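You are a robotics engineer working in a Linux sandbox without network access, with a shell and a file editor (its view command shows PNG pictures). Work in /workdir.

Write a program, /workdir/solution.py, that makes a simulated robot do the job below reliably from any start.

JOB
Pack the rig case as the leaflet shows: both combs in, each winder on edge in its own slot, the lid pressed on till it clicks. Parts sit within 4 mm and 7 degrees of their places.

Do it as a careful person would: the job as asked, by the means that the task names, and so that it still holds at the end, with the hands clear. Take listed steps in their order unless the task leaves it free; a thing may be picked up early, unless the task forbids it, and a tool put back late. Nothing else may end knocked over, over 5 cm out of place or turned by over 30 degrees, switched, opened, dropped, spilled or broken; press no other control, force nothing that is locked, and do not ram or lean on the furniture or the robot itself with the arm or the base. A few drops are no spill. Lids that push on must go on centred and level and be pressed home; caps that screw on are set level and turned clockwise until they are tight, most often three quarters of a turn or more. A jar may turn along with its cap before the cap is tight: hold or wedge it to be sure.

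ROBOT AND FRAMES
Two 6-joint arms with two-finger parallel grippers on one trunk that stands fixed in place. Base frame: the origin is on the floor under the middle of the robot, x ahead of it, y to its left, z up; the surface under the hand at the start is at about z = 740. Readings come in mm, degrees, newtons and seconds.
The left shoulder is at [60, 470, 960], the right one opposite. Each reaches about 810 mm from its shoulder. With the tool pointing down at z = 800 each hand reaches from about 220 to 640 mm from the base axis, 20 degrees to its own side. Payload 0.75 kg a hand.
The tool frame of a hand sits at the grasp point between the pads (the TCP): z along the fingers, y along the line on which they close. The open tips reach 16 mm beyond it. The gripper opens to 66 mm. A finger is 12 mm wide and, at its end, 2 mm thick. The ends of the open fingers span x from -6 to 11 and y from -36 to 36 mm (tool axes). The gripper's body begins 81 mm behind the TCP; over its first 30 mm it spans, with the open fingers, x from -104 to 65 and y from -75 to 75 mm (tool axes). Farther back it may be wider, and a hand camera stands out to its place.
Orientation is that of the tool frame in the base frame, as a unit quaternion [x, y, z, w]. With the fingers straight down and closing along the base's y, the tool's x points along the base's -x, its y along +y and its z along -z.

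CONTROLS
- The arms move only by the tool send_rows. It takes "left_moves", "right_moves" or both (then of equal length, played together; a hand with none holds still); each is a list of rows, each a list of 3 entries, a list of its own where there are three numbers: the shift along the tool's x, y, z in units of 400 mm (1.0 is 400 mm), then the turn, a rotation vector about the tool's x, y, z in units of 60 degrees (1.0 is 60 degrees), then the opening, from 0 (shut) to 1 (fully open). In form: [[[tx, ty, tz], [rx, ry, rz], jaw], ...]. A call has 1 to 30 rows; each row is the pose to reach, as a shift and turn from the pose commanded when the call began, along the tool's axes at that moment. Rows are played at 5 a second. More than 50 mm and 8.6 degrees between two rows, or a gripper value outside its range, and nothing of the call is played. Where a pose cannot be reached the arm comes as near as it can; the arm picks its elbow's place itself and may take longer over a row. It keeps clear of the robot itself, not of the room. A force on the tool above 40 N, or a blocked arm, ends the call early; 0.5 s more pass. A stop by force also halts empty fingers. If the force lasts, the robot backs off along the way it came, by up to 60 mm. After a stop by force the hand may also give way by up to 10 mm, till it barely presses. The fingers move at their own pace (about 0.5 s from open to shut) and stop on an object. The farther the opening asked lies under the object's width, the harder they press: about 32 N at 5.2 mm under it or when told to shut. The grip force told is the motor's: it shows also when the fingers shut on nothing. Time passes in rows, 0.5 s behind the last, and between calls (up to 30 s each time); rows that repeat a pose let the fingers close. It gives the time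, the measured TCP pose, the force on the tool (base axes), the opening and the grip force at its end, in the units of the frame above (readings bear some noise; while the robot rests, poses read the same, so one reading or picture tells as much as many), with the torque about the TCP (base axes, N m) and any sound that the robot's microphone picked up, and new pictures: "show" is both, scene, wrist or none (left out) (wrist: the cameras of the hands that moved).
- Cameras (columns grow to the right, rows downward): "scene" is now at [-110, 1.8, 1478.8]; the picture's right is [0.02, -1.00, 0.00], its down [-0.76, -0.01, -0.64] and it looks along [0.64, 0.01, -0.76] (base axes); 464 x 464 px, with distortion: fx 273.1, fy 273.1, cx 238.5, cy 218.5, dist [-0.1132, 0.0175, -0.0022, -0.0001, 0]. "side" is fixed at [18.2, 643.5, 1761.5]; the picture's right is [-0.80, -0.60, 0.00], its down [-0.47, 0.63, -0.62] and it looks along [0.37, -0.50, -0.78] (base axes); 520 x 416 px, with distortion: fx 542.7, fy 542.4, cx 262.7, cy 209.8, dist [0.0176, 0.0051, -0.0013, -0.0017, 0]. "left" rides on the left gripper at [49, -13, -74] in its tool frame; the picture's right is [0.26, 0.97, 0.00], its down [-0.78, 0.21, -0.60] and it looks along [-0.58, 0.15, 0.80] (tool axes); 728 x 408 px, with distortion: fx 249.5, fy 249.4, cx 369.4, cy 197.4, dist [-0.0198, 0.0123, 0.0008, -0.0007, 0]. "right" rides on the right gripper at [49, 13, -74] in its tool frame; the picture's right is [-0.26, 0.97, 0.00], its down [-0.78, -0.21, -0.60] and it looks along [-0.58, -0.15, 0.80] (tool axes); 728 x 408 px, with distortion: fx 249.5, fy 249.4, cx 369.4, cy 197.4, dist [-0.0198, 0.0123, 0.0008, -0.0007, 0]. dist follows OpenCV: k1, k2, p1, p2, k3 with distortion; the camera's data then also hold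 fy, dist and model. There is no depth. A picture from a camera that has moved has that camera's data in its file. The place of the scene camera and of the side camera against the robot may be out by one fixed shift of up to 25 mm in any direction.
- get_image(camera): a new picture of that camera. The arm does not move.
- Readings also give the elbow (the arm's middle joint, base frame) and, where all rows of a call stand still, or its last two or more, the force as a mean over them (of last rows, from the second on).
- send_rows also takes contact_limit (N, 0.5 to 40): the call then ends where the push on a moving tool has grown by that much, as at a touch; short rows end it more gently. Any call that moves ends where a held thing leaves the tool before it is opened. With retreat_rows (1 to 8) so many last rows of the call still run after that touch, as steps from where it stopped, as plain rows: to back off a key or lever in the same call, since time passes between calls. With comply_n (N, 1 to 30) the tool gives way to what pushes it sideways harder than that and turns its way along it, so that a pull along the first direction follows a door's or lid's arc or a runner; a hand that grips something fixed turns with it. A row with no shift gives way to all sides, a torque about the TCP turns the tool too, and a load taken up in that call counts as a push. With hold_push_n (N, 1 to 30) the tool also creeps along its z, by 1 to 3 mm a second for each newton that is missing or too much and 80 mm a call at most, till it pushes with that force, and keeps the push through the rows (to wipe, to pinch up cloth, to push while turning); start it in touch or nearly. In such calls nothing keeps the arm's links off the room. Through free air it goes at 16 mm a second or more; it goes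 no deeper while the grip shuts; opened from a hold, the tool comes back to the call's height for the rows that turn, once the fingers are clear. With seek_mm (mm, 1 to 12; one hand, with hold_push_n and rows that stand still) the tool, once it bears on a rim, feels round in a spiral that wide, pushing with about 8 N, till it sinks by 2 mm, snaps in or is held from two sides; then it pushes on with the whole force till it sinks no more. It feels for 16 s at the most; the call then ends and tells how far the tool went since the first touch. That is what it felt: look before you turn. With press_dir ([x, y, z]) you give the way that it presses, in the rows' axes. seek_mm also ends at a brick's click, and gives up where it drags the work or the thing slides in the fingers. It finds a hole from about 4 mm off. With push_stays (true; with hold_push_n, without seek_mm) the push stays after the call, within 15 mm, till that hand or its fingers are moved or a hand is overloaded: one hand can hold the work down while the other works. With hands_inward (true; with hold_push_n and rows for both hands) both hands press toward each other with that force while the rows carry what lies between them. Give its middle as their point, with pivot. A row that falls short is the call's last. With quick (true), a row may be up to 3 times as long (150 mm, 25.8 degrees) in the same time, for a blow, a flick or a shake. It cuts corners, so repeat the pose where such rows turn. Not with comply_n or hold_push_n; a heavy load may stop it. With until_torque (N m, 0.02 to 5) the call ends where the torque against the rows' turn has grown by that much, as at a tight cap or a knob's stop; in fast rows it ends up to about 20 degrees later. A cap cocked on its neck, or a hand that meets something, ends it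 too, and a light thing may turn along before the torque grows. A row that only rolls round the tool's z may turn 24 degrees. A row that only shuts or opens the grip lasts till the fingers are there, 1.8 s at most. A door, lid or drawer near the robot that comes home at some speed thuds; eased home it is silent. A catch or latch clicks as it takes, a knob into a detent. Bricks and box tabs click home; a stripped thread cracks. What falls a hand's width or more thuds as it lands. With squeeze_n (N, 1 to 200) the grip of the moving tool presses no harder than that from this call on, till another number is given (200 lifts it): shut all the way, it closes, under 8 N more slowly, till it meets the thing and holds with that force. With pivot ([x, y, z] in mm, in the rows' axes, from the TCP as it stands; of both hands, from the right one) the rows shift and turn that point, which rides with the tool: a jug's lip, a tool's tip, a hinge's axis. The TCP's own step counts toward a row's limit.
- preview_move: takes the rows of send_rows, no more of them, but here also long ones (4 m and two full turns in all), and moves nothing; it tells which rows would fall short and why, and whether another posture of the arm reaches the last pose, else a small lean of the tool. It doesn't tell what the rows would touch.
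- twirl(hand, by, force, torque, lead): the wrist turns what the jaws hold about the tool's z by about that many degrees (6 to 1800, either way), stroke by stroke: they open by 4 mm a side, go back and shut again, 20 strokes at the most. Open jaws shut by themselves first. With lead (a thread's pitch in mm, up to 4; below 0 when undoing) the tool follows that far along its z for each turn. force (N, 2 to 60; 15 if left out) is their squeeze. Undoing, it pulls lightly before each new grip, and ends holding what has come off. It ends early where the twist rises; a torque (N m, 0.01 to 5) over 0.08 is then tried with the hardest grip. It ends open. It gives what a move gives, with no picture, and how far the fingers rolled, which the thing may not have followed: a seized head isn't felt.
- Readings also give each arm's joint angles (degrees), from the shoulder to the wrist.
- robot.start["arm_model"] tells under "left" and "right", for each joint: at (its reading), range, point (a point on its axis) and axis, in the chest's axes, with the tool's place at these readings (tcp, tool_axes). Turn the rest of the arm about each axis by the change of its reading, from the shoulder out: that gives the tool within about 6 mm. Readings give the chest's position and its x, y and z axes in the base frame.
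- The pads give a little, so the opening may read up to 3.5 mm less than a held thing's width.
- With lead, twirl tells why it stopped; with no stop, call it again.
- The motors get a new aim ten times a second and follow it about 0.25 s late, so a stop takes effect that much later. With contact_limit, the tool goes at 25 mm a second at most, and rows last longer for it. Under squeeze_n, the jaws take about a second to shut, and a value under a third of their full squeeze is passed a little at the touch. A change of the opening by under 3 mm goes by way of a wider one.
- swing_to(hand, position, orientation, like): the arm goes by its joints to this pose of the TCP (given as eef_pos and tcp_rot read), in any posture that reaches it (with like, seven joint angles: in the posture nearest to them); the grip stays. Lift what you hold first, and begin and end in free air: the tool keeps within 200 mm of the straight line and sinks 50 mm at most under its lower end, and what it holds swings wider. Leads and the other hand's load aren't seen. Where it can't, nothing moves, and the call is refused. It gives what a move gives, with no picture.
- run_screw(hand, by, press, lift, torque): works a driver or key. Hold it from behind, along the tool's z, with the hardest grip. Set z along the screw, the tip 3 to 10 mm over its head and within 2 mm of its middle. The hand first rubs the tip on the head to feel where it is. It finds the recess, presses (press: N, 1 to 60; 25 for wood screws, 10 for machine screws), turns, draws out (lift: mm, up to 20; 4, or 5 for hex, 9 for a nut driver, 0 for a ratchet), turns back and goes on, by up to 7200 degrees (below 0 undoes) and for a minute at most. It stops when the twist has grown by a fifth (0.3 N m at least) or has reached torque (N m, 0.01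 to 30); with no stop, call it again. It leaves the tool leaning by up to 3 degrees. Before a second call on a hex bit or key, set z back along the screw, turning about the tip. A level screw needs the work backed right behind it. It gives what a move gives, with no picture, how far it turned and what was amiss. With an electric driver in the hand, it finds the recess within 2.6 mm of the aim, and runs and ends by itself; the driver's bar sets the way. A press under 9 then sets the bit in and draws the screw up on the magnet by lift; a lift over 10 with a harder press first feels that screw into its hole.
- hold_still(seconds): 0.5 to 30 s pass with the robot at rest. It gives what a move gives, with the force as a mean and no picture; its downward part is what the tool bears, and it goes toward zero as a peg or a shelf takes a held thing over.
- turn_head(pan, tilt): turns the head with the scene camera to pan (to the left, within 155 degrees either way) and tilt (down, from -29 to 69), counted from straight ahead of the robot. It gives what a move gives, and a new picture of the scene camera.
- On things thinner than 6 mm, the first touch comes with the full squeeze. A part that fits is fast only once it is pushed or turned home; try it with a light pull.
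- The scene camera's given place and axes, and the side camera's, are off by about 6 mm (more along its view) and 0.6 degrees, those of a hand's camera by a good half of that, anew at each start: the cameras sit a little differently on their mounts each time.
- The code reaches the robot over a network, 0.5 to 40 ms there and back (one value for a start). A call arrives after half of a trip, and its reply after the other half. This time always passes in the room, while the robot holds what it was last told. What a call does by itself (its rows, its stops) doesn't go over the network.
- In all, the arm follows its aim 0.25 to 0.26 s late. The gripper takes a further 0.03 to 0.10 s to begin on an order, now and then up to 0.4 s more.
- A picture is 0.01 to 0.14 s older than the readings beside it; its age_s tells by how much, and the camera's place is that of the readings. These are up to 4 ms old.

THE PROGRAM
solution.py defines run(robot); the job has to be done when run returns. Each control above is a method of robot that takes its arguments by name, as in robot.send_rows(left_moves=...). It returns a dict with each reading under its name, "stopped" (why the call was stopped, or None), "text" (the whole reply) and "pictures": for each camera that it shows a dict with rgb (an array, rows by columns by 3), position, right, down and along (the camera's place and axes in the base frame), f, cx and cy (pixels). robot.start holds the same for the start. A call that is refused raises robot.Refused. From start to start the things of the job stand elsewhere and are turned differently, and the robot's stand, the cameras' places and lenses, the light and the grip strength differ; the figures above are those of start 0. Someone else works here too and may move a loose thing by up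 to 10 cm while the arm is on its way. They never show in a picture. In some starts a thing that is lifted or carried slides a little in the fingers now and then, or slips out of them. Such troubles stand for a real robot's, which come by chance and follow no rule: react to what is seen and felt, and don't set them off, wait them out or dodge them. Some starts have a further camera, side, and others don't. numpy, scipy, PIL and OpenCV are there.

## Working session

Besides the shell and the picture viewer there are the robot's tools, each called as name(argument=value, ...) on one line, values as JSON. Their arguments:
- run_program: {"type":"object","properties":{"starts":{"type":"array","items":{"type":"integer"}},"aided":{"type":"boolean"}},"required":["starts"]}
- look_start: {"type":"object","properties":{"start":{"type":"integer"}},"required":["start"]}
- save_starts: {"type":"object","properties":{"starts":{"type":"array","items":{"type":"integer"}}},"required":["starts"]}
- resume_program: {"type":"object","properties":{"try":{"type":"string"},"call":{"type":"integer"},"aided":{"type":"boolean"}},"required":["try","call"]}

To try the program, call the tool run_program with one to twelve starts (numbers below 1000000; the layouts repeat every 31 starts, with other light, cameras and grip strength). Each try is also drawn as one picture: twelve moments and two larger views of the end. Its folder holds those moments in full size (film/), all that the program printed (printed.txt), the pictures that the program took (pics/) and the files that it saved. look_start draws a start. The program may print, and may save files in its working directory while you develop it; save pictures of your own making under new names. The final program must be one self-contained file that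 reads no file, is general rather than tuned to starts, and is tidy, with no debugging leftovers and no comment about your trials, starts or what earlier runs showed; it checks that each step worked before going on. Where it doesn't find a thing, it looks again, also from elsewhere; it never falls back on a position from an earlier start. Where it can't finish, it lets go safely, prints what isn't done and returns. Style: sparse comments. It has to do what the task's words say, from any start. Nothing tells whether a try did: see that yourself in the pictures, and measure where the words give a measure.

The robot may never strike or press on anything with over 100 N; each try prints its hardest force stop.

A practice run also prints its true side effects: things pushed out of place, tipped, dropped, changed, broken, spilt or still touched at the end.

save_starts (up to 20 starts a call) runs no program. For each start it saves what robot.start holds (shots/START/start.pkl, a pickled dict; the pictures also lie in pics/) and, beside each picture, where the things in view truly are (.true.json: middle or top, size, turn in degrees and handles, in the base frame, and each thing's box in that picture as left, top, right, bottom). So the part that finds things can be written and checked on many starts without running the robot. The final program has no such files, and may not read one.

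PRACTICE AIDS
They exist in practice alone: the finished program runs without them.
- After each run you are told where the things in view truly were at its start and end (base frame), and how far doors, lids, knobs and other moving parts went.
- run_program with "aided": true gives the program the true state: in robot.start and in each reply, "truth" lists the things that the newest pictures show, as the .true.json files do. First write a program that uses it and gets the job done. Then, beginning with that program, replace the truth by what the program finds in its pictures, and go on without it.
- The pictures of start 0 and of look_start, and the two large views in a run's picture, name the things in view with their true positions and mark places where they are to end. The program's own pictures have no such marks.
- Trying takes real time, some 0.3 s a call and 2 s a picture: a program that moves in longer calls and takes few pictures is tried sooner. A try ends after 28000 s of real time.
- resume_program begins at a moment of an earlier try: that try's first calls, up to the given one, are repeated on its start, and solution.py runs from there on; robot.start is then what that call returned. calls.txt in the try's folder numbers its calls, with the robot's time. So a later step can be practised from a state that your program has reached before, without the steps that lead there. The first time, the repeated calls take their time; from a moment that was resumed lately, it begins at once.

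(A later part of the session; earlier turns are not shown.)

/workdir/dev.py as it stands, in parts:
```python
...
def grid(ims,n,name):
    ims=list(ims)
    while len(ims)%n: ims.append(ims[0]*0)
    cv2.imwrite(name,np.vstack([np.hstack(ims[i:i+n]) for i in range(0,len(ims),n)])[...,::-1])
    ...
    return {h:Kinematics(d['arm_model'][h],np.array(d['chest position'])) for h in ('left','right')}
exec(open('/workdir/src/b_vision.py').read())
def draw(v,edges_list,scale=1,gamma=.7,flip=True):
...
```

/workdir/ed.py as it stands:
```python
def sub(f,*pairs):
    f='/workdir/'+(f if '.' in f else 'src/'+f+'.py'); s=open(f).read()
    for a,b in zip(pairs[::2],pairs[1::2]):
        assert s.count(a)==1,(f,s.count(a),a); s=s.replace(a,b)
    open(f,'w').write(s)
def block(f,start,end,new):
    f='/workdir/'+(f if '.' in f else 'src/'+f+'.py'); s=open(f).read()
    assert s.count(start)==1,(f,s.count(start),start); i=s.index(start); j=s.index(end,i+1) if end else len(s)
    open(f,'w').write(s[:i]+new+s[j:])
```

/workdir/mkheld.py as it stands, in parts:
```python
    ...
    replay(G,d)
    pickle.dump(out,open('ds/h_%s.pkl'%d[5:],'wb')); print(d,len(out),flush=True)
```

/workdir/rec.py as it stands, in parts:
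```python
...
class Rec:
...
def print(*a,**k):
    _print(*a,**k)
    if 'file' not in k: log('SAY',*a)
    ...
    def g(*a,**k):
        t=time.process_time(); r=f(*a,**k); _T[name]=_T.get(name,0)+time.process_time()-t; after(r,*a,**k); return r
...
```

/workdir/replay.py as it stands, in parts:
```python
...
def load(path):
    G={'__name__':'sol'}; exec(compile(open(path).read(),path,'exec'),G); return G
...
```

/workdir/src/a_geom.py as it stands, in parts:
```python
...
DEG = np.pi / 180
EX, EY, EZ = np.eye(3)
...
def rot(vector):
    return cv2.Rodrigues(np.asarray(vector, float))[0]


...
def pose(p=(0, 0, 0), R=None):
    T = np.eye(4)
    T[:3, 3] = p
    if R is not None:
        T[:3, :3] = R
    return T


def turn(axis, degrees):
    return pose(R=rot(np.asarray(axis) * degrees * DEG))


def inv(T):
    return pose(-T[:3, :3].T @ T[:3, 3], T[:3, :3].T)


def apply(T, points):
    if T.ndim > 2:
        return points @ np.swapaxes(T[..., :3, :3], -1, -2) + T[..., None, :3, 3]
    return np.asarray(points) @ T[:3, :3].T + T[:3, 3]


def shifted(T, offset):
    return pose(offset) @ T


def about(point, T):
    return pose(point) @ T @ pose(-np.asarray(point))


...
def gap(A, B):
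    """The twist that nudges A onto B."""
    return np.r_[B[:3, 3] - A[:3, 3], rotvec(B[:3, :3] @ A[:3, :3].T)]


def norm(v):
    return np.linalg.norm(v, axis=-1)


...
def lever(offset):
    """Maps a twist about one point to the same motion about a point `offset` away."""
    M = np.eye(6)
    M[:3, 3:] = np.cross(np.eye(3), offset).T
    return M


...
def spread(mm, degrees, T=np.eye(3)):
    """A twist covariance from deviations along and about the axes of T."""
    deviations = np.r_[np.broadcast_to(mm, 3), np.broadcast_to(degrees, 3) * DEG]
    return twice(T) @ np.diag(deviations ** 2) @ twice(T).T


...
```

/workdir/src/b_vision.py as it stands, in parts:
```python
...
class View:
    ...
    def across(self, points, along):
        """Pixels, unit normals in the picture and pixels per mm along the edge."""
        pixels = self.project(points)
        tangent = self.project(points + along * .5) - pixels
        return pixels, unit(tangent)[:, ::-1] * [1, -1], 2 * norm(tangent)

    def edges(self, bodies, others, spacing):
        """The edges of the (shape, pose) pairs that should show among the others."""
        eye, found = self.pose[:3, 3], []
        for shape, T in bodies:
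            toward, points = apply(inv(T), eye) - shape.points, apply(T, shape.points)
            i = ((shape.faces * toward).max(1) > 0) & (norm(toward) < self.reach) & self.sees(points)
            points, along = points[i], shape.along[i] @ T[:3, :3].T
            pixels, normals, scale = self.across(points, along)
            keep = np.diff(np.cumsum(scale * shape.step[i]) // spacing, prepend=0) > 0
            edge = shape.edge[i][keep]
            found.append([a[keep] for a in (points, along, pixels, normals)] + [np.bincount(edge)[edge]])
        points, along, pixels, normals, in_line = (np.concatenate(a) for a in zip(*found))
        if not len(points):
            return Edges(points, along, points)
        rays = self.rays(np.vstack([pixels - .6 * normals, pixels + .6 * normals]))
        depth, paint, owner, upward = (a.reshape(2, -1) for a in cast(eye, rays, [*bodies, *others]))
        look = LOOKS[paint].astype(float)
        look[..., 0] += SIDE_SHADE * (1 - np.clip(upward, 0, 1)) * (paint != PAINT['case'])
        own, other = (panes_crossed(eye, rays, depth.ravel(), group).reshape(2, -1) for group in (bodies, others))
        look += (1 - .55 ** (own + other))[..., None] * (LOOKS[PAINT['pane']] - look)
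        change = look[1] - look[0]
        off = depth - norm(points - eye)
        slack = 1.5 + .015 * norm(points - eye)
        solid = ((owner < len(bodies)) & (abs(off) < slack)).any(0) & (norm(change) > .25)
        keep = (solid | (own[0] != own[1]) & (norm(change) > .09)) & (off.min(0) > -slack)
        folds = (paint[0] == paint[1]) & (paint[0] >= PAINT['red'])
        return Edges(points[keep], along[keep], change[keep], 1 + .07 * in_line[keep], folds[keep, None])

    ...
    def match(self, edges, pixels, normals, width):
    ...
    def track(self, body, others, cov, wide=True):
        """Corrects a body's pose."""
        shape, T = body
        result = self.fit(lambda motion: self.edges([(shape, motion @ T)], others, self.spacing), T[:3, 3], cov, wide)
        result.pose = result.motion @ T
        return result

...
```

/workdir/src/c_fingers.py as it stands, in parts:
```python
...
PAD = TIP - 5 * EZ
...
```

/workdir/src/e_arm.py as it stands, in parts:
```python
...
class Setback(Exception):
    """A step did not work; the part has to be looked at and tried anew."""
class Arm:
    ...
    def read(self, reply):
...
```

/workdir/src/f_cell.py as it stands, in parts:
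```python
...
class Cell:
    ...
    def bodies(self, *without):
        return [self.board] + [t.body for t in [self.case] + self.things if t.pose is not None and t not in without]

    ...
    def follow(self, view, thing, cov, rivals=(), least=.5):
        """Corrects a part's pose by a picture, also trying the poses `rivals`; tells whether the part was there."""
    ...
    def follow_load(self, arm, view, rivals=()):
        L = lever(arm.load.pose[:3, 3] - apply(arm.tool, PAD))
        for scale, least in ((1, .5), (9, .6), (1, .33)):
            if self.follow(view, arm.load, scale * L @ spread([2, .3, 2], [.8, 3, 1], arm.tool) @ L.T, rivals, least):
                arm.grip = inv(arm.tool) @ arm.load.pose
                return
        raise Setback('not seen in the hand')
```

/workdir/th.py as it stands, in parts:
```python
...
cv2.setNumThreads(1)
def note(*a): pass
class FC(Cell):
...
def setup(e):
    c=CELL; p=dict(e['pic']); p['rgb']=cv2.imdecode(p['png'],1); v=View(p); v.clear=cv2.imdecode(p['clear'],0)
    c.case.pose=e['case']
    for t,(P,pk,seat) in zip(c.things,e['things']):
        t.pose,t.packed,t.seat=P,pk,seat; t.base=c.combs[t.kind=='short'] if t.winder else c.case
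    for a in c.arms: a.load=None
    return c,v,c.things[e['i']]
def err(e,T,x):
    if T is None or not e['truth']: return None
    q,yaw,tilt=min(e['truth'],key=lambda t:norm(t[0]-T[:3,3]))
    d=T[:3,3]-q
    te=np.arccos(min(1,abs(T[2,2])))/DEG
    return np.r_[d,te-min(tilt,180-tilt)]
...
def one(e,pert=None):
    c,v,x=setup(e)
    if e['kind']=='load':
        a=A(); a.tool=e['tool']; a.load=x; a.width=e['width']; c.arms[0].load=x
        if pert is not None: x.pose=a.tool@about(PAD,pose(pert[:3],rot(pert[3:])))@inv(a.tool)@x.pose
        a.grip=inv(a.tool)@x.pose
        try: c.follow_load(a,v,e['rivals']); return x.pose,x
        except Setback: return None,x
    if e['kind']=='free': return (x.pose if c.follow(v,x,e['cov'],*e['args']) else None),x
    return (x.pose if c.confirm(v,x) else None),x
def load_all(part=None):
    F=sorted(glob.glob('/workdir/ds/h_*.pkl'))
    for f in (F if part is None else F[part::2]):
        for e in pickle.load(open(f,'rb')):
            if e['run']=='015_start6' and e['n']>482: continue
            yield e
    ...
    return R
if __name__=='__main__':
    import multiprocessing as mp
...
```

```bash
cd /workdir && export OMP_NUM_THREADS=1 && sleep 45; pgrep -f mkheld; time python3 th.py load all; time python3 th.py load all 7
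```

```text
winder old n 669 lost 3 mean [-0.04  0.06  0.18 -0.23] rms [0.53 0.99 1.1  1.75] >2.5mm 39 >4mm 16 >4deg 20
winder new n 669 lost 1 mean [-0.04  0.04  0.17 -0.22] rms [0.53 0.83 1.1  1.75] >2.5mm 35 >4mm 15 >4deg 20
comb old n 130 lost 0 mean [-0.13  0.01  0.15  0.06] rms [0.44 0.55 0.48 0.74] >2.5mm 1 >4mm 0 >4deg 0
comb new n 130 lost 0 mean [-0.12  0.    0.14  0.06] rms [0.43 0.55 0.48 0.74] >2.5mm 1 >4mm 0 >4deg 0
lid old n 53 lost 0 mean [-0.22 -0.35  0.01  0.14] rms [0.61 0.6  0.4  0.37] >2.5mm 0 >4mm 0 >4deg 0
lid new n 53 lost 0 mean [-0.22 -0.35  0.04  0.14] rms [0.61 0.59 0.4  0.37] >2.5mm 0 >4mm 0 >4deg 0
014_start24 177 long blue wi [ 4.2 -0.7  4.3 11.9] [ 4.2 -0.7  4.3 11.9]
014_start24 180 long blue wi [ -2.6   3.5   4.4 -11.6] [ -2.6   3.5   4.4 -11.6]
014_start24 182 long blue wi [ -2.1   3.9   3.9 -11.8] [ -2.1   3.9   3.9 -11.8]
014_start24 191 long blue wi [ -1.8   3.7   3.7 -12.3] [ -1.8   3.7   3.7 -12.3]
014_start24 193 long blue wi [ -2.7   3.5   3.5 -12. ] [ -2.7   3.5   3.5 -12. ]
014_start27 575 short blue w [-2.2  1.4  1.9 -2.5] [-2.3  1.1  3.1 -2.1]
014_start27 577 short blue w [-1.4  0.4  4.  -3.7] [-1.4  0.4  4.  -3.7]
014_start27 579 short blue w [-0.5  1.1  4.1 -2.3] [-0.5  1.1  4.1 -2.3]
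014_start27 584 short blue w [-0.1  0.6  4.3 -1.2] [-0.1  0.6  4.3 -1.2]
014_start27 591 short blue w [-0.4  0.   3.8 -0.4] [-0.4  0.3  3.6 -0.4]
015_start0 191 long orange  [ 0.4 -1.7  5.2 -7.5] [ 0.4 -1.7  5.2 -7.5]
015_start0 193 long orange  [-0.  -1.4  5.2 -4.9] [-0.  -1.4  5.2 -4.9]
winder old n 327 lost 1 mean [-0.04  0.07  0.18 -0.2 ] rms [0.49 1.21 1.08 1.61] >2.5mm 18 >4mm 9 >4deg 8
winder new n 327 lost 0 mean [-0.08  0.2   0.15  2.04] rms [0.76 2.33 2.12 3.49] >2.5mm 128 >4mm 66 >4deg 80
comb old n 67 lost 0 mean [-0.16 -0.02  0.16  0.03] rms [0.44 0.5  0.45 0.76] >2.5mm 0 >4mm 0 >4deg 0
comb new n 67 lost 0 mean [-0.11 -0.06  0.12  0.06] rms [0.58 0.6  0.49 0.81] >2.5mm 1 >4mm 1 >4deg 0
lid old n 26 lost 0 mean [-0.24 -0.4  -0.02  0.06] rms [0.63 0.62 0.4  0.4 ] >2.5mm 0 >4mm 0 >4deg 0
lid new n 26 lost 0 mean [-0.19 -0.45  0.19  0.18] rms [0.66 0.6  1.02 0.64] >2.5mm 1 >4mm 1 >4deg 0
014_start18 105 long green w [ 0.5 -0.8  1.4 -0.5] [ 0.1  3.7 -0.8  2.7]
014_start18 138 long orange  [ 0.4 -0.1  0.8  0.6] [ 0.5 -3.3  1.6  2.7]
014_start18 159 long blue wi [ 0.6  0.6 -0.9  0.3] [ 0.6 -3.4 -0.9  3.7]
014_start18 163 long blue wi [-0.4 -0.2 -1.1 -1.9] [-0.7  3.4 -3.1 -0.8]
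014_start18 193 long yellow  [-0.6  1.  -0.1  0. ] [-0.8  7.1 -2.3  4.5]
014_start18 263 short yellow [-0.4  0.3  0.1  0.3] [-0.5  0.2  2.5  6.3]
014_start18 318 short red wi [-0.7 -0.5  0.1  0.6] [-0.7  0.3  1.4  6. ]
014_start24 107 long green w [-0.6  0.9 -0.1  0.5] [-0.8  1.7 -2.4  2.5]
014_start24 134 long orange  [-0.2 -0.1  0.3 -0.7] [-0.2 -1.3  2.8  1.7]
014_start24 140 long orange  [-0.7  0.2 -0.6 -0.6] [-0.7 -0.7  1.3  8.7]
014_start24 164 long blue wi [ 1.4  0.2 -0.4  0.1] [ 3.2 -0.1 -0.7  0.2]
014_start24 180 long blue wi [ -2.6   3.5   4.4 -11.6] [ -2.6   3.5   3.7 -11.8]
real	0m19.435s
user	0m36.144s
sys	0m1.373s

real	0m10.162s
user	0m18.973s
sys	0m0.596s
```

```bash
cd /workdir && export OMP_NUM_THREADS=1 && rm -rf src_015 && cp -r src src_015 && PYTHONPATH=. python3 - <<'E'
from ed import *
sub('src/b_vision.py','''        solid = ((owner < len(bodies)) & (abs(off) < slack)).any(0) & (norm(change) > .25)
        keep = (solid | (own[0] != own[1]) & (norm(change) > .09)) & (off.min(0) > -slack)
''','''        touches = (owner >= 0) & (owner < len(bodies)) & (off < slack) & (off > -4 * slack)
        keep = touches.any(0) & (norm(change) > .25) | (own[0] != own[1]) & (norm(change) > .09)
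        keep &= (touches | (off > -slack)).all(0) & (off.max(0) > -slack)
''')
E
N=0 python3 th.py load all;  N=0 python3 th.py load all 7
```

```text
winder old n 669 lost 3 mean [-0.04  0.06  0.18 -0.23] rms [0.53 0.99 1.1  1.75] >2.5mm 39 >4mm 16 >4deg 20
winder new n 669 lost 0 mean [-0.08  0.04  0.14 -0.24] rms [0.54 0.74 1.   1.71] >2.5mm 27 >4mm 12 >4deg 20
comb old n 130 lost 0 mean [-0.13  0.01  0.15  0.06] rms [0.44 0.55 0.48 0.74] >2.5mm 1 >4mm 0 >4deg 0
comb new n 130 lost 0 mean [-0.12  0.    0.14  0.06] rms [0.43 0.55 0.48 0.74] >2.5mm 1 >4mm 0 >4deg 0
lid old n 53 lost 0 mean [-0.22 -0.35  0.01  0.14] rms [0.61 0.6  0.4  0.37] >2.5mm 0 >4mm 0 >4deg 0
lid new n 53 lost 0 mean [-0.24 -0.33  0.06  0.15] rms [0.62 0.58 0.4  0.39] >2.5mm 0 >4mm 0 >4deg 0
winder old n 327 lost 1 mean [-0.04  0.07  0.18 -0.2 ] rms [0.49 1.21 1.08 1.61] >2.5mm 18 >4mm 9 >4deg 8
winder new n 327 lost 0 mean [-0.12  0.21  0.12  1.94] rms [0.8  2.19 2.08 3.37] >2.5mm 128 >4mm 66 >4deg 78
comb old n 67 lost 0 mean [-0.16 -0.02  0.16  0.03] rms [0.44 0.5  0.45 0.76] >2.5mm 0 >4mm 0 >4deg 0
comb new n 67 lost 0 mean [-0.11 -0.07  0.12  0.05] rms [0.6  0.61 0.5  0.81] >2.5mm 1 >4mm 1 >4deg 0
lid old n 26 lost 0 mean [-0.24 -0.4  -0.02  0.06] rms [0.63 0.62 0.4  0.4 ] >2.5mm 0 >4mm 0 >4deg 0
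lid new n 26 lost 0 mean [-0.2  -0.41  0.19  0.17] rms [0.65 0.74 0.99 0.64] >2.5mm 1 >4mm 1 >4deg 0
```

```bash
cd /workdir && export OMP_NUM_THREADS=1 && N=40 python3 th.py load w | cut -c1-100; cat dev.py | head -40; cat > thv.py <<'E'
# thv.py run:n ... : shows the fit
exec(open('/workdir/th.py').read().split("if __name__")[0])
import dev
ims=[]
for a in sys.argv[1:]:
    r,n=a.split(':')
    e=[e for e in pickle.load(open('ds/h_%s.pkl'%r,'rb')) if e['n']==int(n)][-1]
    T,x=one(e); c,v,x=setup(e); T=x.pose if T is None else T
    E=v.edges([(x.shape,T)],c.bodies(x),v.spacing); px,nn,_=v.across(E.points,E.along); o,s,sh=v.match(E,px,nn,1.2); g=(s>0)&(abs(o)<1.3)
    ims.append(dev.draw(v,[(E.points[g],(0,255,0)),(E.points[~g],(255,0,255))],2)[:,480:1000].copy()); print(a,g.sum(),len(g),err(e,T,x).round(1))
dev.grid(ims,min(len(ims),3),'v/a.png')
E
python3 thv.py 014_start24:180 014_start27:579 015_start0:193
```

```text
winder old n 669 lost 3 mean [-0.04  0.06  0.18 -0.23] rms [0.53 0.99 1.1  1.75] >2.5mm 39 >4mm 16 >
winder new n 669 lost 0 mean [-0.08  0.04  0.14 -0.24] rms [0.54 0.74 1.   1.71] >2.5mm 27 >4mm 12 >
014_start24 177 long blue wi [ 4.2 -0.7  4.3 11.9] [ 3.9 -0.2  4.6 13.5]
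014_start24 180 long blue wi [ -2.6   3.5   4.4 -11.6] [ -2.6   3.5   4.4 -11.6]
014_start24 182 long blue wi [ -2.1   3.9   3.9 -11.8] [ -2.1   3.9   3.9 -11.8]
014_start24 191 long blue wi [ -1.8   3.7   3.7 -12.3] [ -1.8   3.7   3.7 -12.3]
014_start24 193 long blue wi [ -2.7   3.5   3.5 -12. ] [ -2.7   3.5   3.5 -12. ]
014_start24 215 long yellow  [ 0.1 -0.8  2.8  0.1] [ 0.1 -0.8  3.  -0.2]
014_start27 575 short blue w [-2.2  1.4  1.9 -2.5] [-2.3  1.1  3.  -2.1]
014_start27 577 short blue w [-1.4  0.4  4.  -3.7] [-1.4  0.1  4.4 -3.5]
014_start27 579 short blue w [-0.5  1.1  4.1 -2.3] [-0.5  0.9  4.5 -2.4]
014_start27 584 short blue w [-0.1  0.6  4.3 -1.2] [-0.1  0.4  4.4 -1.2]
015_start0 191 long orange  [ 0.4 -1.7  5.2 -7.5] [ 0.  -2.2  6.6 -8.2]
015_start0 193 long orange  [-0.  -1.4  5.2 -4.9] [-1.  -1.7  6.2 -5.9]
015_start0 195 long orange  [-0.1 -1.2  4.9 -4.5] [-1.1 -1.4  5.9 -5.6]
015_start0 204 long orange  [-0.  -0.2  2.6 -1.9] [-1.  -0.8  4.9 -4.2]
015_start33 340 short red wi [ 0.3 -0.8 -3.5 -1.6] [ 0.2 -0.8 -3.3 -1.6]
014_start23 277 long yellow  [1.5 0.1 0.7 5.1] [ 3.3 -0.3  0.9  4.9]
014_start23 280 long yellow  [-1.4  1.8  1.7 -8.8] [-1.   1.4  0.6 -8.8]
014_start23 282 long yellow  [-1.3  1.9  0.8 -9.1] [-1.1  1.7  0.3 -8.7]
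014_start23 292 long yellow  [-0.8  1.   1.8 -9.8] [-0.8  0.9  1.6 -9.8]
014_start23 295 long yellow  [-0.7  1.3  1.7 -9. ] [-0.7  1.2  1.5 -8.9]
014_start23 297 long yellow  [-0.5  1.1  2.3 -8.1] [-0.5  0.9  1.9 -8.1]
014_start26 524 short blue w [ 0.5 -1.1  2.3  1.2] [ 0.5 -1.3  2.7  1.9]
015_start11 335 short red wi [ 0.1 -1.9 -2.3 -0.8] [ 0.1 -1.9 -2.4 -0.7]
015_start11 337 short red wi [ 0.1 -1.6 -2.5 -2.6] [ 0.1 -1.6 -2.6 -2.6]
015_start34 389 short green  [ 0.1 -3.   0.4  0.2] [ 0.1 -3.   0.5  0.2]
015_start5 398 short green  [ 0.1  0.3  2.3 -5.4] [-0.1  0.6  1.4 -5.2]
015_start5 400 short green  [ 0.7  0.4  3.9 -9.2] [ 0.3  1.   2.3 -7.6]
015_start5 402 short green  [ 0.9  0.4  3.8 -7.8] [ 0.6  1.4  1.8 -6.3]
import numpy as np, cv2, pickle, json, glob
from scipy.spatial.transform import Rotation as Rot
def camT(p):
    T=np.eye(4); T[:3,:3]=np.c_[p['right'],p['down'],p['along']]; T[:3,3]=p['position']
    u,_,v=np.linalg.svd(T[:3,:3]); T[:3,:3]=u@v
    return T
def proj(p,X,T=None):
    T=camT(p) if T is None else T
    Xc=(np.asarray(X,float)-T[:3,3])@T[:3,:3]
    x=Xc[...,0]/Xc[...,2]; y=Xc[...,1]/Xc[...,2]; k1,k2,p1,p2,k3=p['dist']; r=x*x+y*y; g=1+k1*r+k2*r*r+k3*r**3
    return np.stack([p['f']*(x*g+2*p1*x*y+p2*(r+2*x*x))+p['cx'],p['fy']*(y*g+p1*(r+2*y*y)+2*p2*x*y)+p['cy']],-1)
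def truth(s):
    T={}
    for f in glob.glob(f'shots/{s}/pics/*.true.json'):
        for t in json.load(open(f))['things']:
            if 'size' in t: T[(t['name'],tuple(t['centre']))]=t
    return list(T.values())
def grid(ims,n,name):
    ims=list(ims)
    while len(ims)%n: ims.append(ims[0]*0)
    cv2.imwrite(name,np.vstack([np.hstack(ims[i:i+n]) for i in range(0,len(ims),n)])[...,::-1])
np.set_printoptions(precision=2,suppress=True,linewidth=170)
exec(open('/workdir/src/a_geom.py').read())
def kin(s):
    d=pickle.load(open(f'/workdir/shots/{s}/start.pkl','rb'))
    return {h:Kinematics(d['arm_model'][h],np.array(d['chest position'])) for h in ('left','right')}
exec(open('/workdir/src/b_vision.py').read())
def draw(v,edges_list,scale=1,gamma=.7,flip=True):
    im=(255*(v.rgb/255.)**gamma).astype(np.uint8)
    im=cv2.resize(im,None,fx=scale,fy=scale,interpolation=cv2.INTER_CUBIC)
    m=cv2.resize(v.clear,None,fx=scale,fy=scale,interpolation=cv2.INTER_NEAREST)==0
    im[m]=im[m]*np.array([1,.8,1])
    for P,col in edges_list:
        for u in (v.project(P)+.5)*scale-.5:
            if abs(u).max()<5000: cv2.circle(im,tuple(np.round(u*8).astype(int).tolist()),8,col,-1,cv2.LINE_AA,3)
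    return np.ascontiguousarray(im[::-1,::-1]) if flip else im
def toolT(r,h): return pose(r[h+'_eef_pos'],Rotation.from_quat(r[h+'_tcp_rot']).as_matrix())
exec(open('/workdir/src/c_fingers.py').read())
def mountfit(r,h):
    v=View(r['pictures'][h]); nom=v.pose=inv(toolT(r,h))@v.pose; e=finger_edges(r[h+'_grip_width'])
014_start24:180 107 141 [ -2.6   3.5   4.4 -11.6]
014_start27:579 76 120 [-0.5  0.9  4.5 -2.4]
015_start0:193 86 168 [-1.  -1.7  6.2 -5.9]
```

View /workdir/v/a.png

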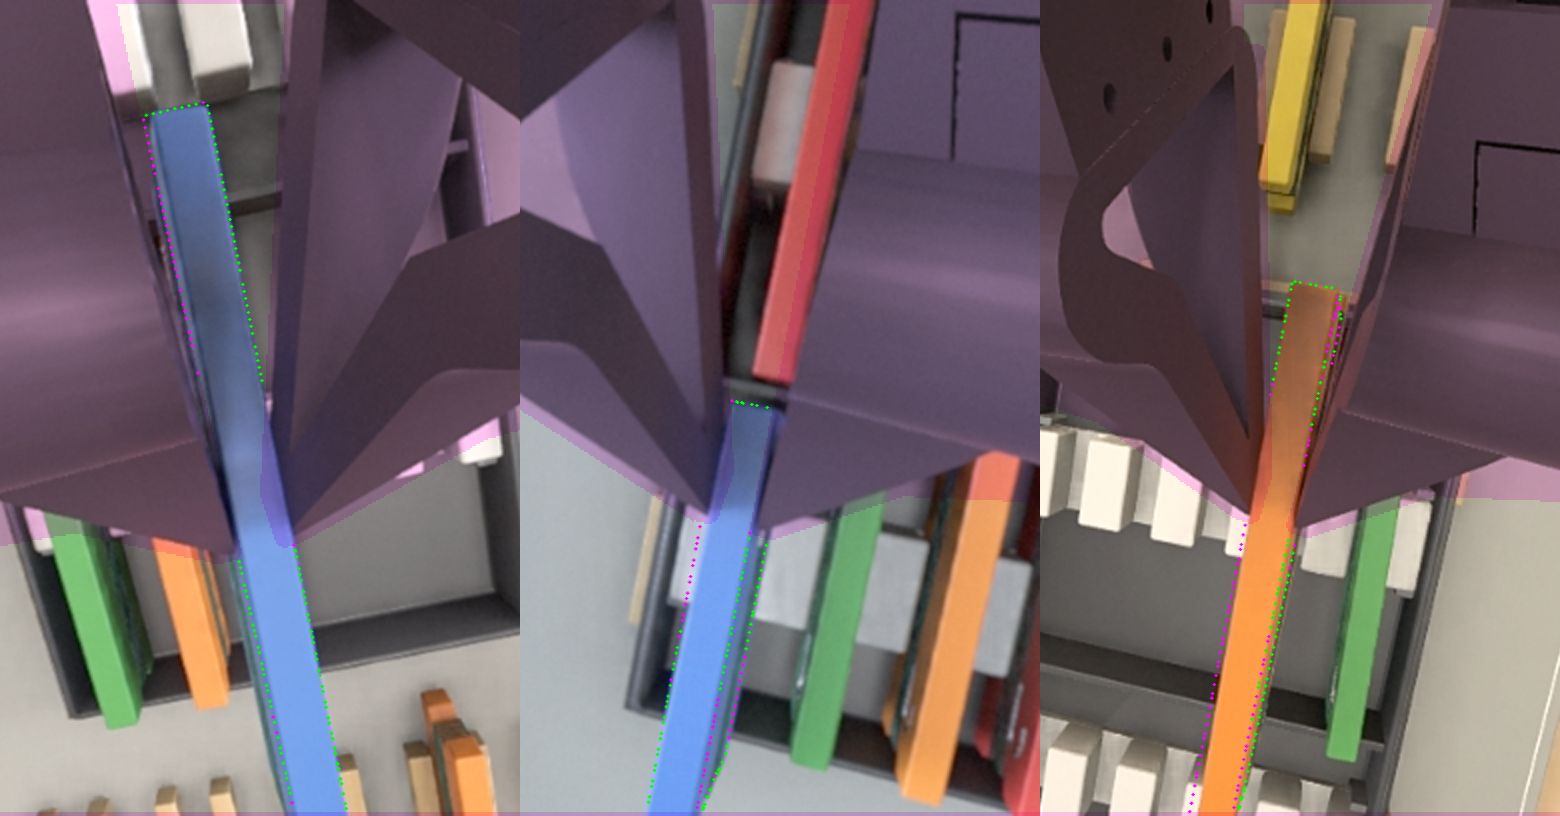

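```bash
cd /workdir && export OMP_NUM_THREADS=1 && cat > thp.py <<'E'
exec(open('/workdir/th.py').read().split("if __name__")[0])
np.set_printoptions(precision=2,suppress=True,linewidth=160)
D=collections.defaultdict(list); last=None; J=[]
for e in load_all():
    if e['kind']!='load' or not 2<=e['i']<12 or e['width']>15:
        last=None if e['kind']!='load' else last; continue
    c,v,x=setup(e); tool=e['tool']; e0=err(e,x.pose,x)
    first=last is None; 
    if e0 is None: continue
    if first or norm(e0-last)>0: J.append((e['run'],e['n'],first,e0,last))
    last=err(e,e['after'],x) if e['after'] is not None else None
    if norm(e0[:3])>1.5 or abs(e0[3])>1.5: continue
    L=lever(x.pose[:3,3]-apply(tool,PAD))
    f=v.track(x.body,c.bodies(x),L@spread([.6,.6,.3],[.5,.3,1],tool)@L.T)
    if f.share<.8: continue
    G=inv(tool)@f.pose; nrm=G[:3,1]*np.sign(G[1,1]); d=(G[:3,3]-PAD)@nrm
    side='L' if (inv(tool)@v.pose)[1,3]<0 else 'R'
    D[e['run'],side].append([d,nrm[0]/DEG,nrm[2]/DEG,e['width']])
for k,a in D.items():
    a=np.array(a); print(k,len(a),a.mean(0),a.std(0))
for r,n,first,e0,l in J:
    if l is None: l=np.zeros(4)
    if abs(norm(e0[:3])-norm(l[:3]))>2 or abs(abs(e0[3])-abs(l[3]))>3: print(r,n,first,l.round(1),'->',e0.round(1))
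E
python3 thp.py
```

```text
('014_start18', 'L') 13 [0.28 0.11 0.21 9.  ] [0.12 0.19 0.3  0.  ]
('014_start18', 'R') 3 [-0.21 -0.02 -0.26  9.  ] [0.06 0.15 0.24 0.  ]
('014_start23', 'L') 13 [ 0.23 -0.13  0.42  9.  ] [0.09 0.16 0.48 0.  ]
('014_start23', 'R') 6 [-0.06 -0.01 -0.16  9.  ] [0.03 0.32 0.11 0.  ]
('014_start24', 'L') 3 [ 0.39 -0.13  0.37  8.8 ] [0.04 0.17 0.08 0.  ]
('014_start24', 'R') 4 [-0.18  0.12 -0.13  8.8 ] [0.03 0.12 0.3  0.  ]
('014_start26', 'R') 17 [-0.23  0.36 -0.29  8.8 ] [0.11 0.16 0.42 0.  ]
('014_start26', 'L') 2 [ 0.14 -0.13 -0.11  8.8 ] [0.06 0.12 0.02 0.  ]
('014_start27', 'L') 9 [ 0.41 -0.29  0.02  9.  ] [0.12 0.19 0.36 0.  ]
('014_start27', 'R') 4 [-0.37  0.17 -0.5   9.  ] [0.09 0.37 0.42 0.  ]
('014_start28', 'L') 15 [ 0.26 -0.13  0.12  8.8 ] [0.1  0.21 0.48 0.  ]
('014_start28', 'R') 9 [-0.2   0.47 -0.47  8.8 ] [0.08 0.17 0.46 0.  ]
('015_start0', 'L') 9 [ 0.22 -0.11  0.29  8.8 ] [0.1  0.13 0.23 0.  ]
('015_start0', 'R') 15 [-0.12  0.19 -0.2   8.8 ] [0.06 0.24 0.37 0.  ]
('015_start1', 'L') 10 [0.2  0.18 0.22 9.  ] [0.07 0.25 0.23 0.  ]
('015_start1', 'R') 6 [-0.18  0.3  -0.29  9.  ] [0.09 0.08 0.52 0.  ]
('015_start10', 'L') 12 [ 0.27 -0.16  0.19  8.9 ] [0.05 0.17 0.55 0.  ]
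('015_start10', 'R') 4 [-0.28 -0.4   0.67  8.9 ] [0.1  0.24 0.09 0.  ]
('015_start11', 'L') 4 [0.12 0.2  0.23 8.8 ] [0.11 0.28 0.23 0.  ]
('015_start11', 'R') 5 [-0.12  0.02 -0.55  8.84] [0.1  0.1  0.51 0.08]
('015_start33', 'R') 7 [-0.09  0.59  0.17  9.06] [0.1  0.34 0.45 0.1 ]
('015_start33', 'L') 1 [ 0.15 -0.4   1.06  8.8 ] [0. 0. 0. 0.]
('015_start34', 'L') 10 [ 0.18  0.47 -0.02  9.  ] [0.14 0.28 0.38 0.  ]
('015_start34', 'R') 4 [-0.24  0.17 -0.22  9.  ] [0.04 0.28 0.24 0.  ]
('015_start4', 'L') 9 [0.28 0.05 0.15 8.8 ] [0.07 0.21 0.67 0.  ]
('015_start4', 'R') 8 [-0.32 -0.06  0.54  8.8 ] [0.16 0.74 0.22 0.  ]
('015_start5', 'L') 10 [0.16 0.13 0.18 8.8 ] [0.14 0.18 0.31 0.  ]
('015_start5', 'R') 3 [-0.16  0.54 -0.13  8.8 ] [0.17 0.18 0.05 0.  ]
('015_start6', 'R') 9 [-0.06  0.03 -0.05  9.1 ] [0.08 0.22 0.1  0.  ]
('015_start6', 'L') 9 [ 0.17 -0.08  0.43  9.1 ] [0.1  0.34 0.46 0.  ]
('015_start7', 'L') 21 [0.12 0.08 0.29 9.  ] [0.11 0.16 0.35 0.  ]
('015_start8', 'L') 12 [ 0.25 -0.11 -0.12  8.8 ] [0.08 0.22 0.18 0.  ]
('015_start8', 'R') 2 [-0.17  0.26 -0.08  8.8 ] [0.06 0.19 0.19 0.  ]
('015_start9', 'L') 7 [ 0.26 -0.16 -0.04  8.7 ] [0.15 0.35 0.21 0.  ]
('015_start9', 'R') 5 [-0.15  0.29 -0.79  8.7 ] [0.05 0.15 0.59 0.  ]
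014_start18 136 False [0.6 0.8 1.5 0.7] -> [-0.   1.1  4.4  0.4]
014_start23 277 True [0. 0. 0. 0.] -> [-0.7  0.6 -0.2  3. ]
014_start23 280 False [1.5 0.1 0.7 5.1] -> [-1.4  1.7  1.4 -8.8]
014_start23 323 True [0. 0. 0. 0.] -> [-0.7  1.   1.9 -1.8]
014_start23 538 True [0. 0. 0. 0.] -> [ 0.1 -1.5  1.4  0.7]
014_start24 177 True [0. 0. 0. 0.] -> [ 1.   1.4  0.7 10.5]
014_start24 215 False [-0.4 -0.5  0.7  0.8] -> [-0.1  0.   5.   0.3]
014_start24 366 True [0. 0. 0. 0.] -> [-0.8  0.8 -3.4  0.4]
014_start24 421 False [-0.5  0.9 -0.6 -1. ] -> [-0.5  0.9  3.4  0.1]
014_start24 447 True [0. 0. 0. 0.] -> [-1.   0.6  3.1 -1.8]
014_start26 162 True [0. 0. 0. 0.] -> [-0.1  1.1 -1.7 -0.3]
014_start27 138 True [0. 0. 0. 0.] -> [ 0.1 -0.6 -2.6  0.5]
014_start27 498 True [0. 0. 0. 0.] -> [-0.4 -1.6 -1.2  1. ]
014_start27 546 True [0. 0. 0. 0.] -> [-0.5 -2.  -1.3 -0.5]
014_start27 575 True [0. 0. 0. 0.] -> [-2.9  2.8  2.6 -2.4]
014_start28 479 True [0. 0. 0. 0.] -> [ 1.3  0.1 -2.  -0.5]
014_start28 513 True [0. 0. 0. 0.] -> [-0.5 -0.3  2.6  0.3]
015_start0 191 True [0. 0. 0. 0.] -> [-0.1 -1.8  8.  -8.9]
015_start0 220 True [0. 0. 0. 0.] -> [-0.6  1.9 -0.6  0.8]
015_start1 143 True [0. 0. 0. 0.] -> [-0.1  1.6 -1.3 -0.5]
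015_start1 271 True [0. 0. 0. 0.] -> [ 0.5  2.1 -1.   1.4]
015_start1 380 True [0. 0. 0. 0.] -> [-0.3  1.3 -1.5 -0.5]
015_start10 430 True [0. 0. 0. 0.] -> [ 0.6 -2.  -2.5  0.4]
015_start11 174 True [0. 0. 0. 0.] -> [-0.1 -0.5  2.1 -0.7]
015_start33 338 True [0. 0. 0. 0.] -> [-0.2 -0.8 -6.4  1.5]
015_start34 277 True [0. 0. 0. 0.] -> [ 0.6 -2.4  0.2  0. ]
015_start4 143 True [0. 0. 0. 0.] -> [-0.7  1.  -4.3  0.5]
015_start4 203 False [-0.5  1.2  0.2  0.9] -> [-0.1  1.   4.1 -0.8]
015_start4 229 True [0. 0. 0. 0.] -> [-0.5  1.5 -1.2  0.9]
015_start4 357 True [0. 0. 0. 0.] -> [-0.1  0.9 -3.2  1.6]
015_start5 140 True [0. 0. 0. 0.] -> [-0.3  0.5 -3.7 -0.3]
015_start5 143 False [-0.2 -0.2 -0.5 -0.2] -> [-0.1  0.1  4.  -3.6]
015_start5 169 False [-0.   0.3 -0.3 -0. ] -> [-0.2 -0.6  3.6  0.3]
015_start5 247 True [0. 0. 0. 0.] -> [ 0.3  0.8 -2.5 -1.2]
015_start5 271 True [0. 0. 0. 0.] -> [ 0.6 -1.3 -1.7  0.7]
015_start5 371 True [0. 0. 0. 0.] -> [ 0.6 -1.5 -2.3  0.2]
015_start5 398 True [0. 0. 0. 0.] -> [-0.2  0.3  2.7 -5.5]
015_start5 400 False [ 0.1  0.3  2.3 -5.4] -> [  0.1  -1.2   4.6 -10. ]
015_start6 208 True [0. 0. 0. 0.] -> [-0.2  1.1 -1.9  0.3]
015_start8 252 True [0. 0. 0. 0.] -> [ 0.4  0.7 -2.   0.3]
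015_start8 279 True [0. 0. 0. 0.] -> [-0.  -0.1 -2.  -0.7]
015_start9 224 True [0. 0. 0. 0.] -> [ 0.1  1.4 -1.6  0.8]
```

```bash
cd /workdir && export OMP_NUM_THREADS=1 && PYTHONPATH=. python3 - <<'E'
from ed import *
block('src/f_cell.py','    def follow_load(','        raise Setback(\'not seen in the hand\')','''    def follow_load(self, arm, view, rivals=()):
        thing, pad = arm.load, arm.tool @ pose(PAD)
        sideways, slides = ([.3], [.8, 1]), ((1, .5), (3, .6), (1, .33))
        if thing.winder and arm.width < 15:
            pad = pad @ pose(.2 * arm.side * EY) @ turn(EX, PP[0] * arm.side)
            normal = thing.pose[:3, 1] * np.sign(thing.pose[:3, 1] @ pad[:3, 1])
            flat = about(pad[:3, 3], pose(R=rot(np.cross(normal, pad[:3, 1])))) @ thing.pose
            thing.pose = shifted(flat, pad[:3, 1] * (gap(flat, pad)[:3] @ pad[:3, 1]))
            L = lever(gap(pad, thing.pose)[:3])
            rivals = [pad @ turn(EY, a) @ inv(pad) @ thing.pose for a in PP[7]]
            if self.follow(view, thing, L @ spread([PP[1], PP[2], PP[1]], [PP[3], PP[4], PP[5]], pad) @ L.T, rivals, PP[6]):
                arm.grip = inv(arm.tool) @ arm.load.pose
                return
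            raise Setback('')
        L = lever(arm.load.pose[:3, 3] - apply(arm.tool, PAD))
        for scale, least in ((1, .5), (9, .6), (1, .33)):
            if self.follow(view, arm.load, scale * L @ spread([2, .3, 2], [.8, 3, 1], arm.tool) @ L.T, rivals, least):
                arm.grip = inv(arm.tool) @ arm.load.pose
                return
''')
E
tail -5 src/f_cell.py; cat ed.py
sed -i "s/a=A(); a.tool=e\['tool'\];/a=A(); a.tool=e['tool']; a.side=1 if (inv(a.tool)@v.pose)[1,3]<0 else -1;/; s/^def note/PP=eval(os.environ.get('PP','0'))\ndef note/" th.py
for p in "(.2,3,.12,.35,6,.3,.33,())" "(.2,4,.08,.25,8,.2,.33,())" "(.2,3,.12,.35,6,.3,.33,(-10,10))"; do echo $p; PP=$p N=0 python3 th.py load w | grep new;  PP=$p N=0 python3 th.py load w 7 | grep new; done
```

```text
        for scale, least in ((1, .5), (9, .6), (1, .33)):
            if self.follow(view, arm.load, scale * L @ spread([2, .3, 2], [.8, 3, 1], arm.tool) @ L.T, rivals, least):
                arm.grip = inv(arm.tool) @ arm.load.pose
                return
        raise Setback('not seen in the hand')
def sub(f,*pairs):
    f='/workdir/'+(f if '.' in f else 'src/'+f+'.py'); s=open(f).read()
    for a,b in zip(pairs[::2],pairs[1::2]):
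        assert s.count(a)==1,(f,s.count(a),a); s=s.replace(a,b)
    open(f,'w').write(s)
def block(f,start,end,new):
    f='/workdir/'+(f if '.' in f else 'src/'+f+'.py'); s=open(f).read()
    assert s.count(start)==1,(f,s.count(start),start); i=s.index(start); j=s.index(end,i+1) if end else len(s)
    open(f,'w').write(s[:i]+new+s[j:])
(.2,3,.12,.35,6,.3,.33,())
winder new n 669 lost 0 mean [-0.08  0.04  0.03  0.14] rms [0.5  0.78 0.74 1.06] >2.5mm 23 >4mm 4 >4deg 8
winder new n 327 lost 2 mean [0.01 0.11 0.04 0.55] rms [0.84 1.53 1.1  1.46] >2.5mm 51 >4mm 20 >4deg 10
(.2,4,.08,.25,8,.2,.33,())
winder new n 669 lost 0 mean [-0.06  0.01  0.04  0.28] rms [0.49 0.88 0.77 1.26] >2.5mm 28 >4mm 5 >4deg 17
winder new n 327 lost 0 mean [0.02 0.11 0.04 0.42] rms [0.9  1.3  0.93 1.34] >2.5mm 40 >4mm 16 >4deg 10
(.2,3,.12,.35,6,.3,.33,(-10,10))
winder new n 669 lost 0 mean [-0.07  0.03  0.01  0.17] rms [0.48 0.77 0.71 1.08] >2.5mm 17 >4mm 3 >4deg 8
winder new n 327 lost 0 mean [0.02 0.18 0.02 0.49] rms [0.89 1.35 1.09 1.43] >2.5mm 44 >4mm 16 >4deg 9
```

```bash
cd /workdir && export OMP_NUM_THREADS=1 && export PP="(.2,3,.12,.35,6,.3,.33,(-10,10))"; N=20 python3 th.py load w | tail -n +3; echo; N=20 python3 th.py load w 7 | tail -n +3
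```

```text
014_start27 579 short blue w [-0.5  1.1  4.1 -2.3] [-1.   1.1  2.6 -3.1]
014_start27 584 short blue w [-0.1  0.6  4.3 -1.2] [-0.5  0.2  3.3 -2.4]
014_start27 591 short blue w [-0.4  0.   3.8 -0.4] [-0.6 -0.4  3.2 -0. ]
015_start10 151 long orange  [-0.1  0.6 -0.  -2.1] [ 0.6  1.7 -4.3 -1.8]
015_start10 153 long orange  [-1.   0.2 -0.1 -1.7] [-1.4  1.3 -4.   1.5]
015_start10 155 long orange  [-0.2  0.6  0.  -1.2] [-0.6  1.5 -3.4  1.7]
015_start4 454 short blue w [ 0.1  0.   1.5 -0.5] [-0.8  2.8 -1.2  6. ]
014_start23 277 long yellow  [1.5 0.1 0.7 5.1] [-4.   1.4 -1.3 -2.3]

014_start18 105 long green w [ 0.5 -0.8  1.4 -0.5] [ 0.5 -2.5  2.1  0.6]
014_start18 159 long blue wi [ 0.6  0.6 -0.9  0.3] [ 0.5  5.8 -2.4  1.5]
014_start18 221 long red win [-0.2  0.3 -1.3 -1.7] [-0.2  3.3 -1.6  1.3]
014_start24 164 long blue wi [ 1.4  0.2 -0.4  0.1] [ 7.  -0.2 -0.7  0. ]
014_start24 217 long yellow  [-0.6 -0.9  2.7 -0.6] [-1.2 -1.7  9.7  4.8]
014_start24 283 long red win [-0.2  0.7  1.  -1.4] [-0.3  5.3  0.4 -1.3]
014_start27 548 short green  [-0.4 -0.7 -0.3 -1.5] [-0.3 -1.1  1.1  5.9]
015_start0 155 long orange  [ 0.6 -0.3 -1.1  1. ] [ 5.5 -0.5 -1.2  0.9]
015_start0 193 long orange  [-0.  -1.4  5.2 -4.9] [-0.5  0.1  3.3  0.8]
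015_start10 153 long orange  [-1.   0.2 -0.1 -1.7] [-1.4  1.3 -4.   1.2]
015_start10 207 long yellow  [0.1 1.1 0.2 1.3] [-0.   3.4 -0.6  2.8]
015_start33 125 long green w [ 0.4 -0.3  0.1 -0.9] [ 0.6 -0.7  1.3  5.5]
015_start4 203 long yellow  [ 0.1  0.4  1.4 -1. ] [0.1 6.7 0.2 0.6]
015_start4 408 short green  [0.2 0.9 0.3 0.9] [ 2.4 -5.2  0.1  0.8]
015_start4 429 short green  [-0.  -0.8 -0.6 -1. ] [-0.1 -1.2 -1.3  5.2]
015_start6 482 short blue w [ -1.5 -10.1   8.9   3.5] [ 0.  -1.9 -2.4  7.9]
015_start8 115 long green w [0.3 0.9 1.1 1.2] [0.1 3.2 2.  3.3]
015_start8 228 long red win [-0.1 -0.4  1.1 -0.5] [-0.2  3.7 -0.4  0.9]
014_start23 201 long orange  [-0.3  0.8  0.9  0.9] [-0.3  4.   1.8  4.5]
014_start23 206 long orange  [-0.3  0.   0.   0.7] [-0.4  3.1 -1.5  2.1]
```

```bash
cd /workdir && export OMP_NUM_THREADS=1 && export PP="(.2,3,.12,.35,6,.3,.33,(-10,10))"; python3 thv.py 015_start10:153 015_start4:454 014_start27:584 014_start24:164 015_start4:203 015_start6:482
```

```text
015_start10:153 91 152 [-1.4  1.3 -4.   1.5]
015_start4:454 80 133 [-0.8  2.8 -1.2  6. ]
014_start27:584 66 119 [-0.5  0.2  3.3 -2.4]
014_start24:164 94 99 [ 1.4  0.2 -0.4  0.1]
015_start4:203 124 150 [ 0.1 -0.2  0.2  0.7]
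015_start6:482 59 120 [ 0.  -0.3 -0.4  0.7]
```

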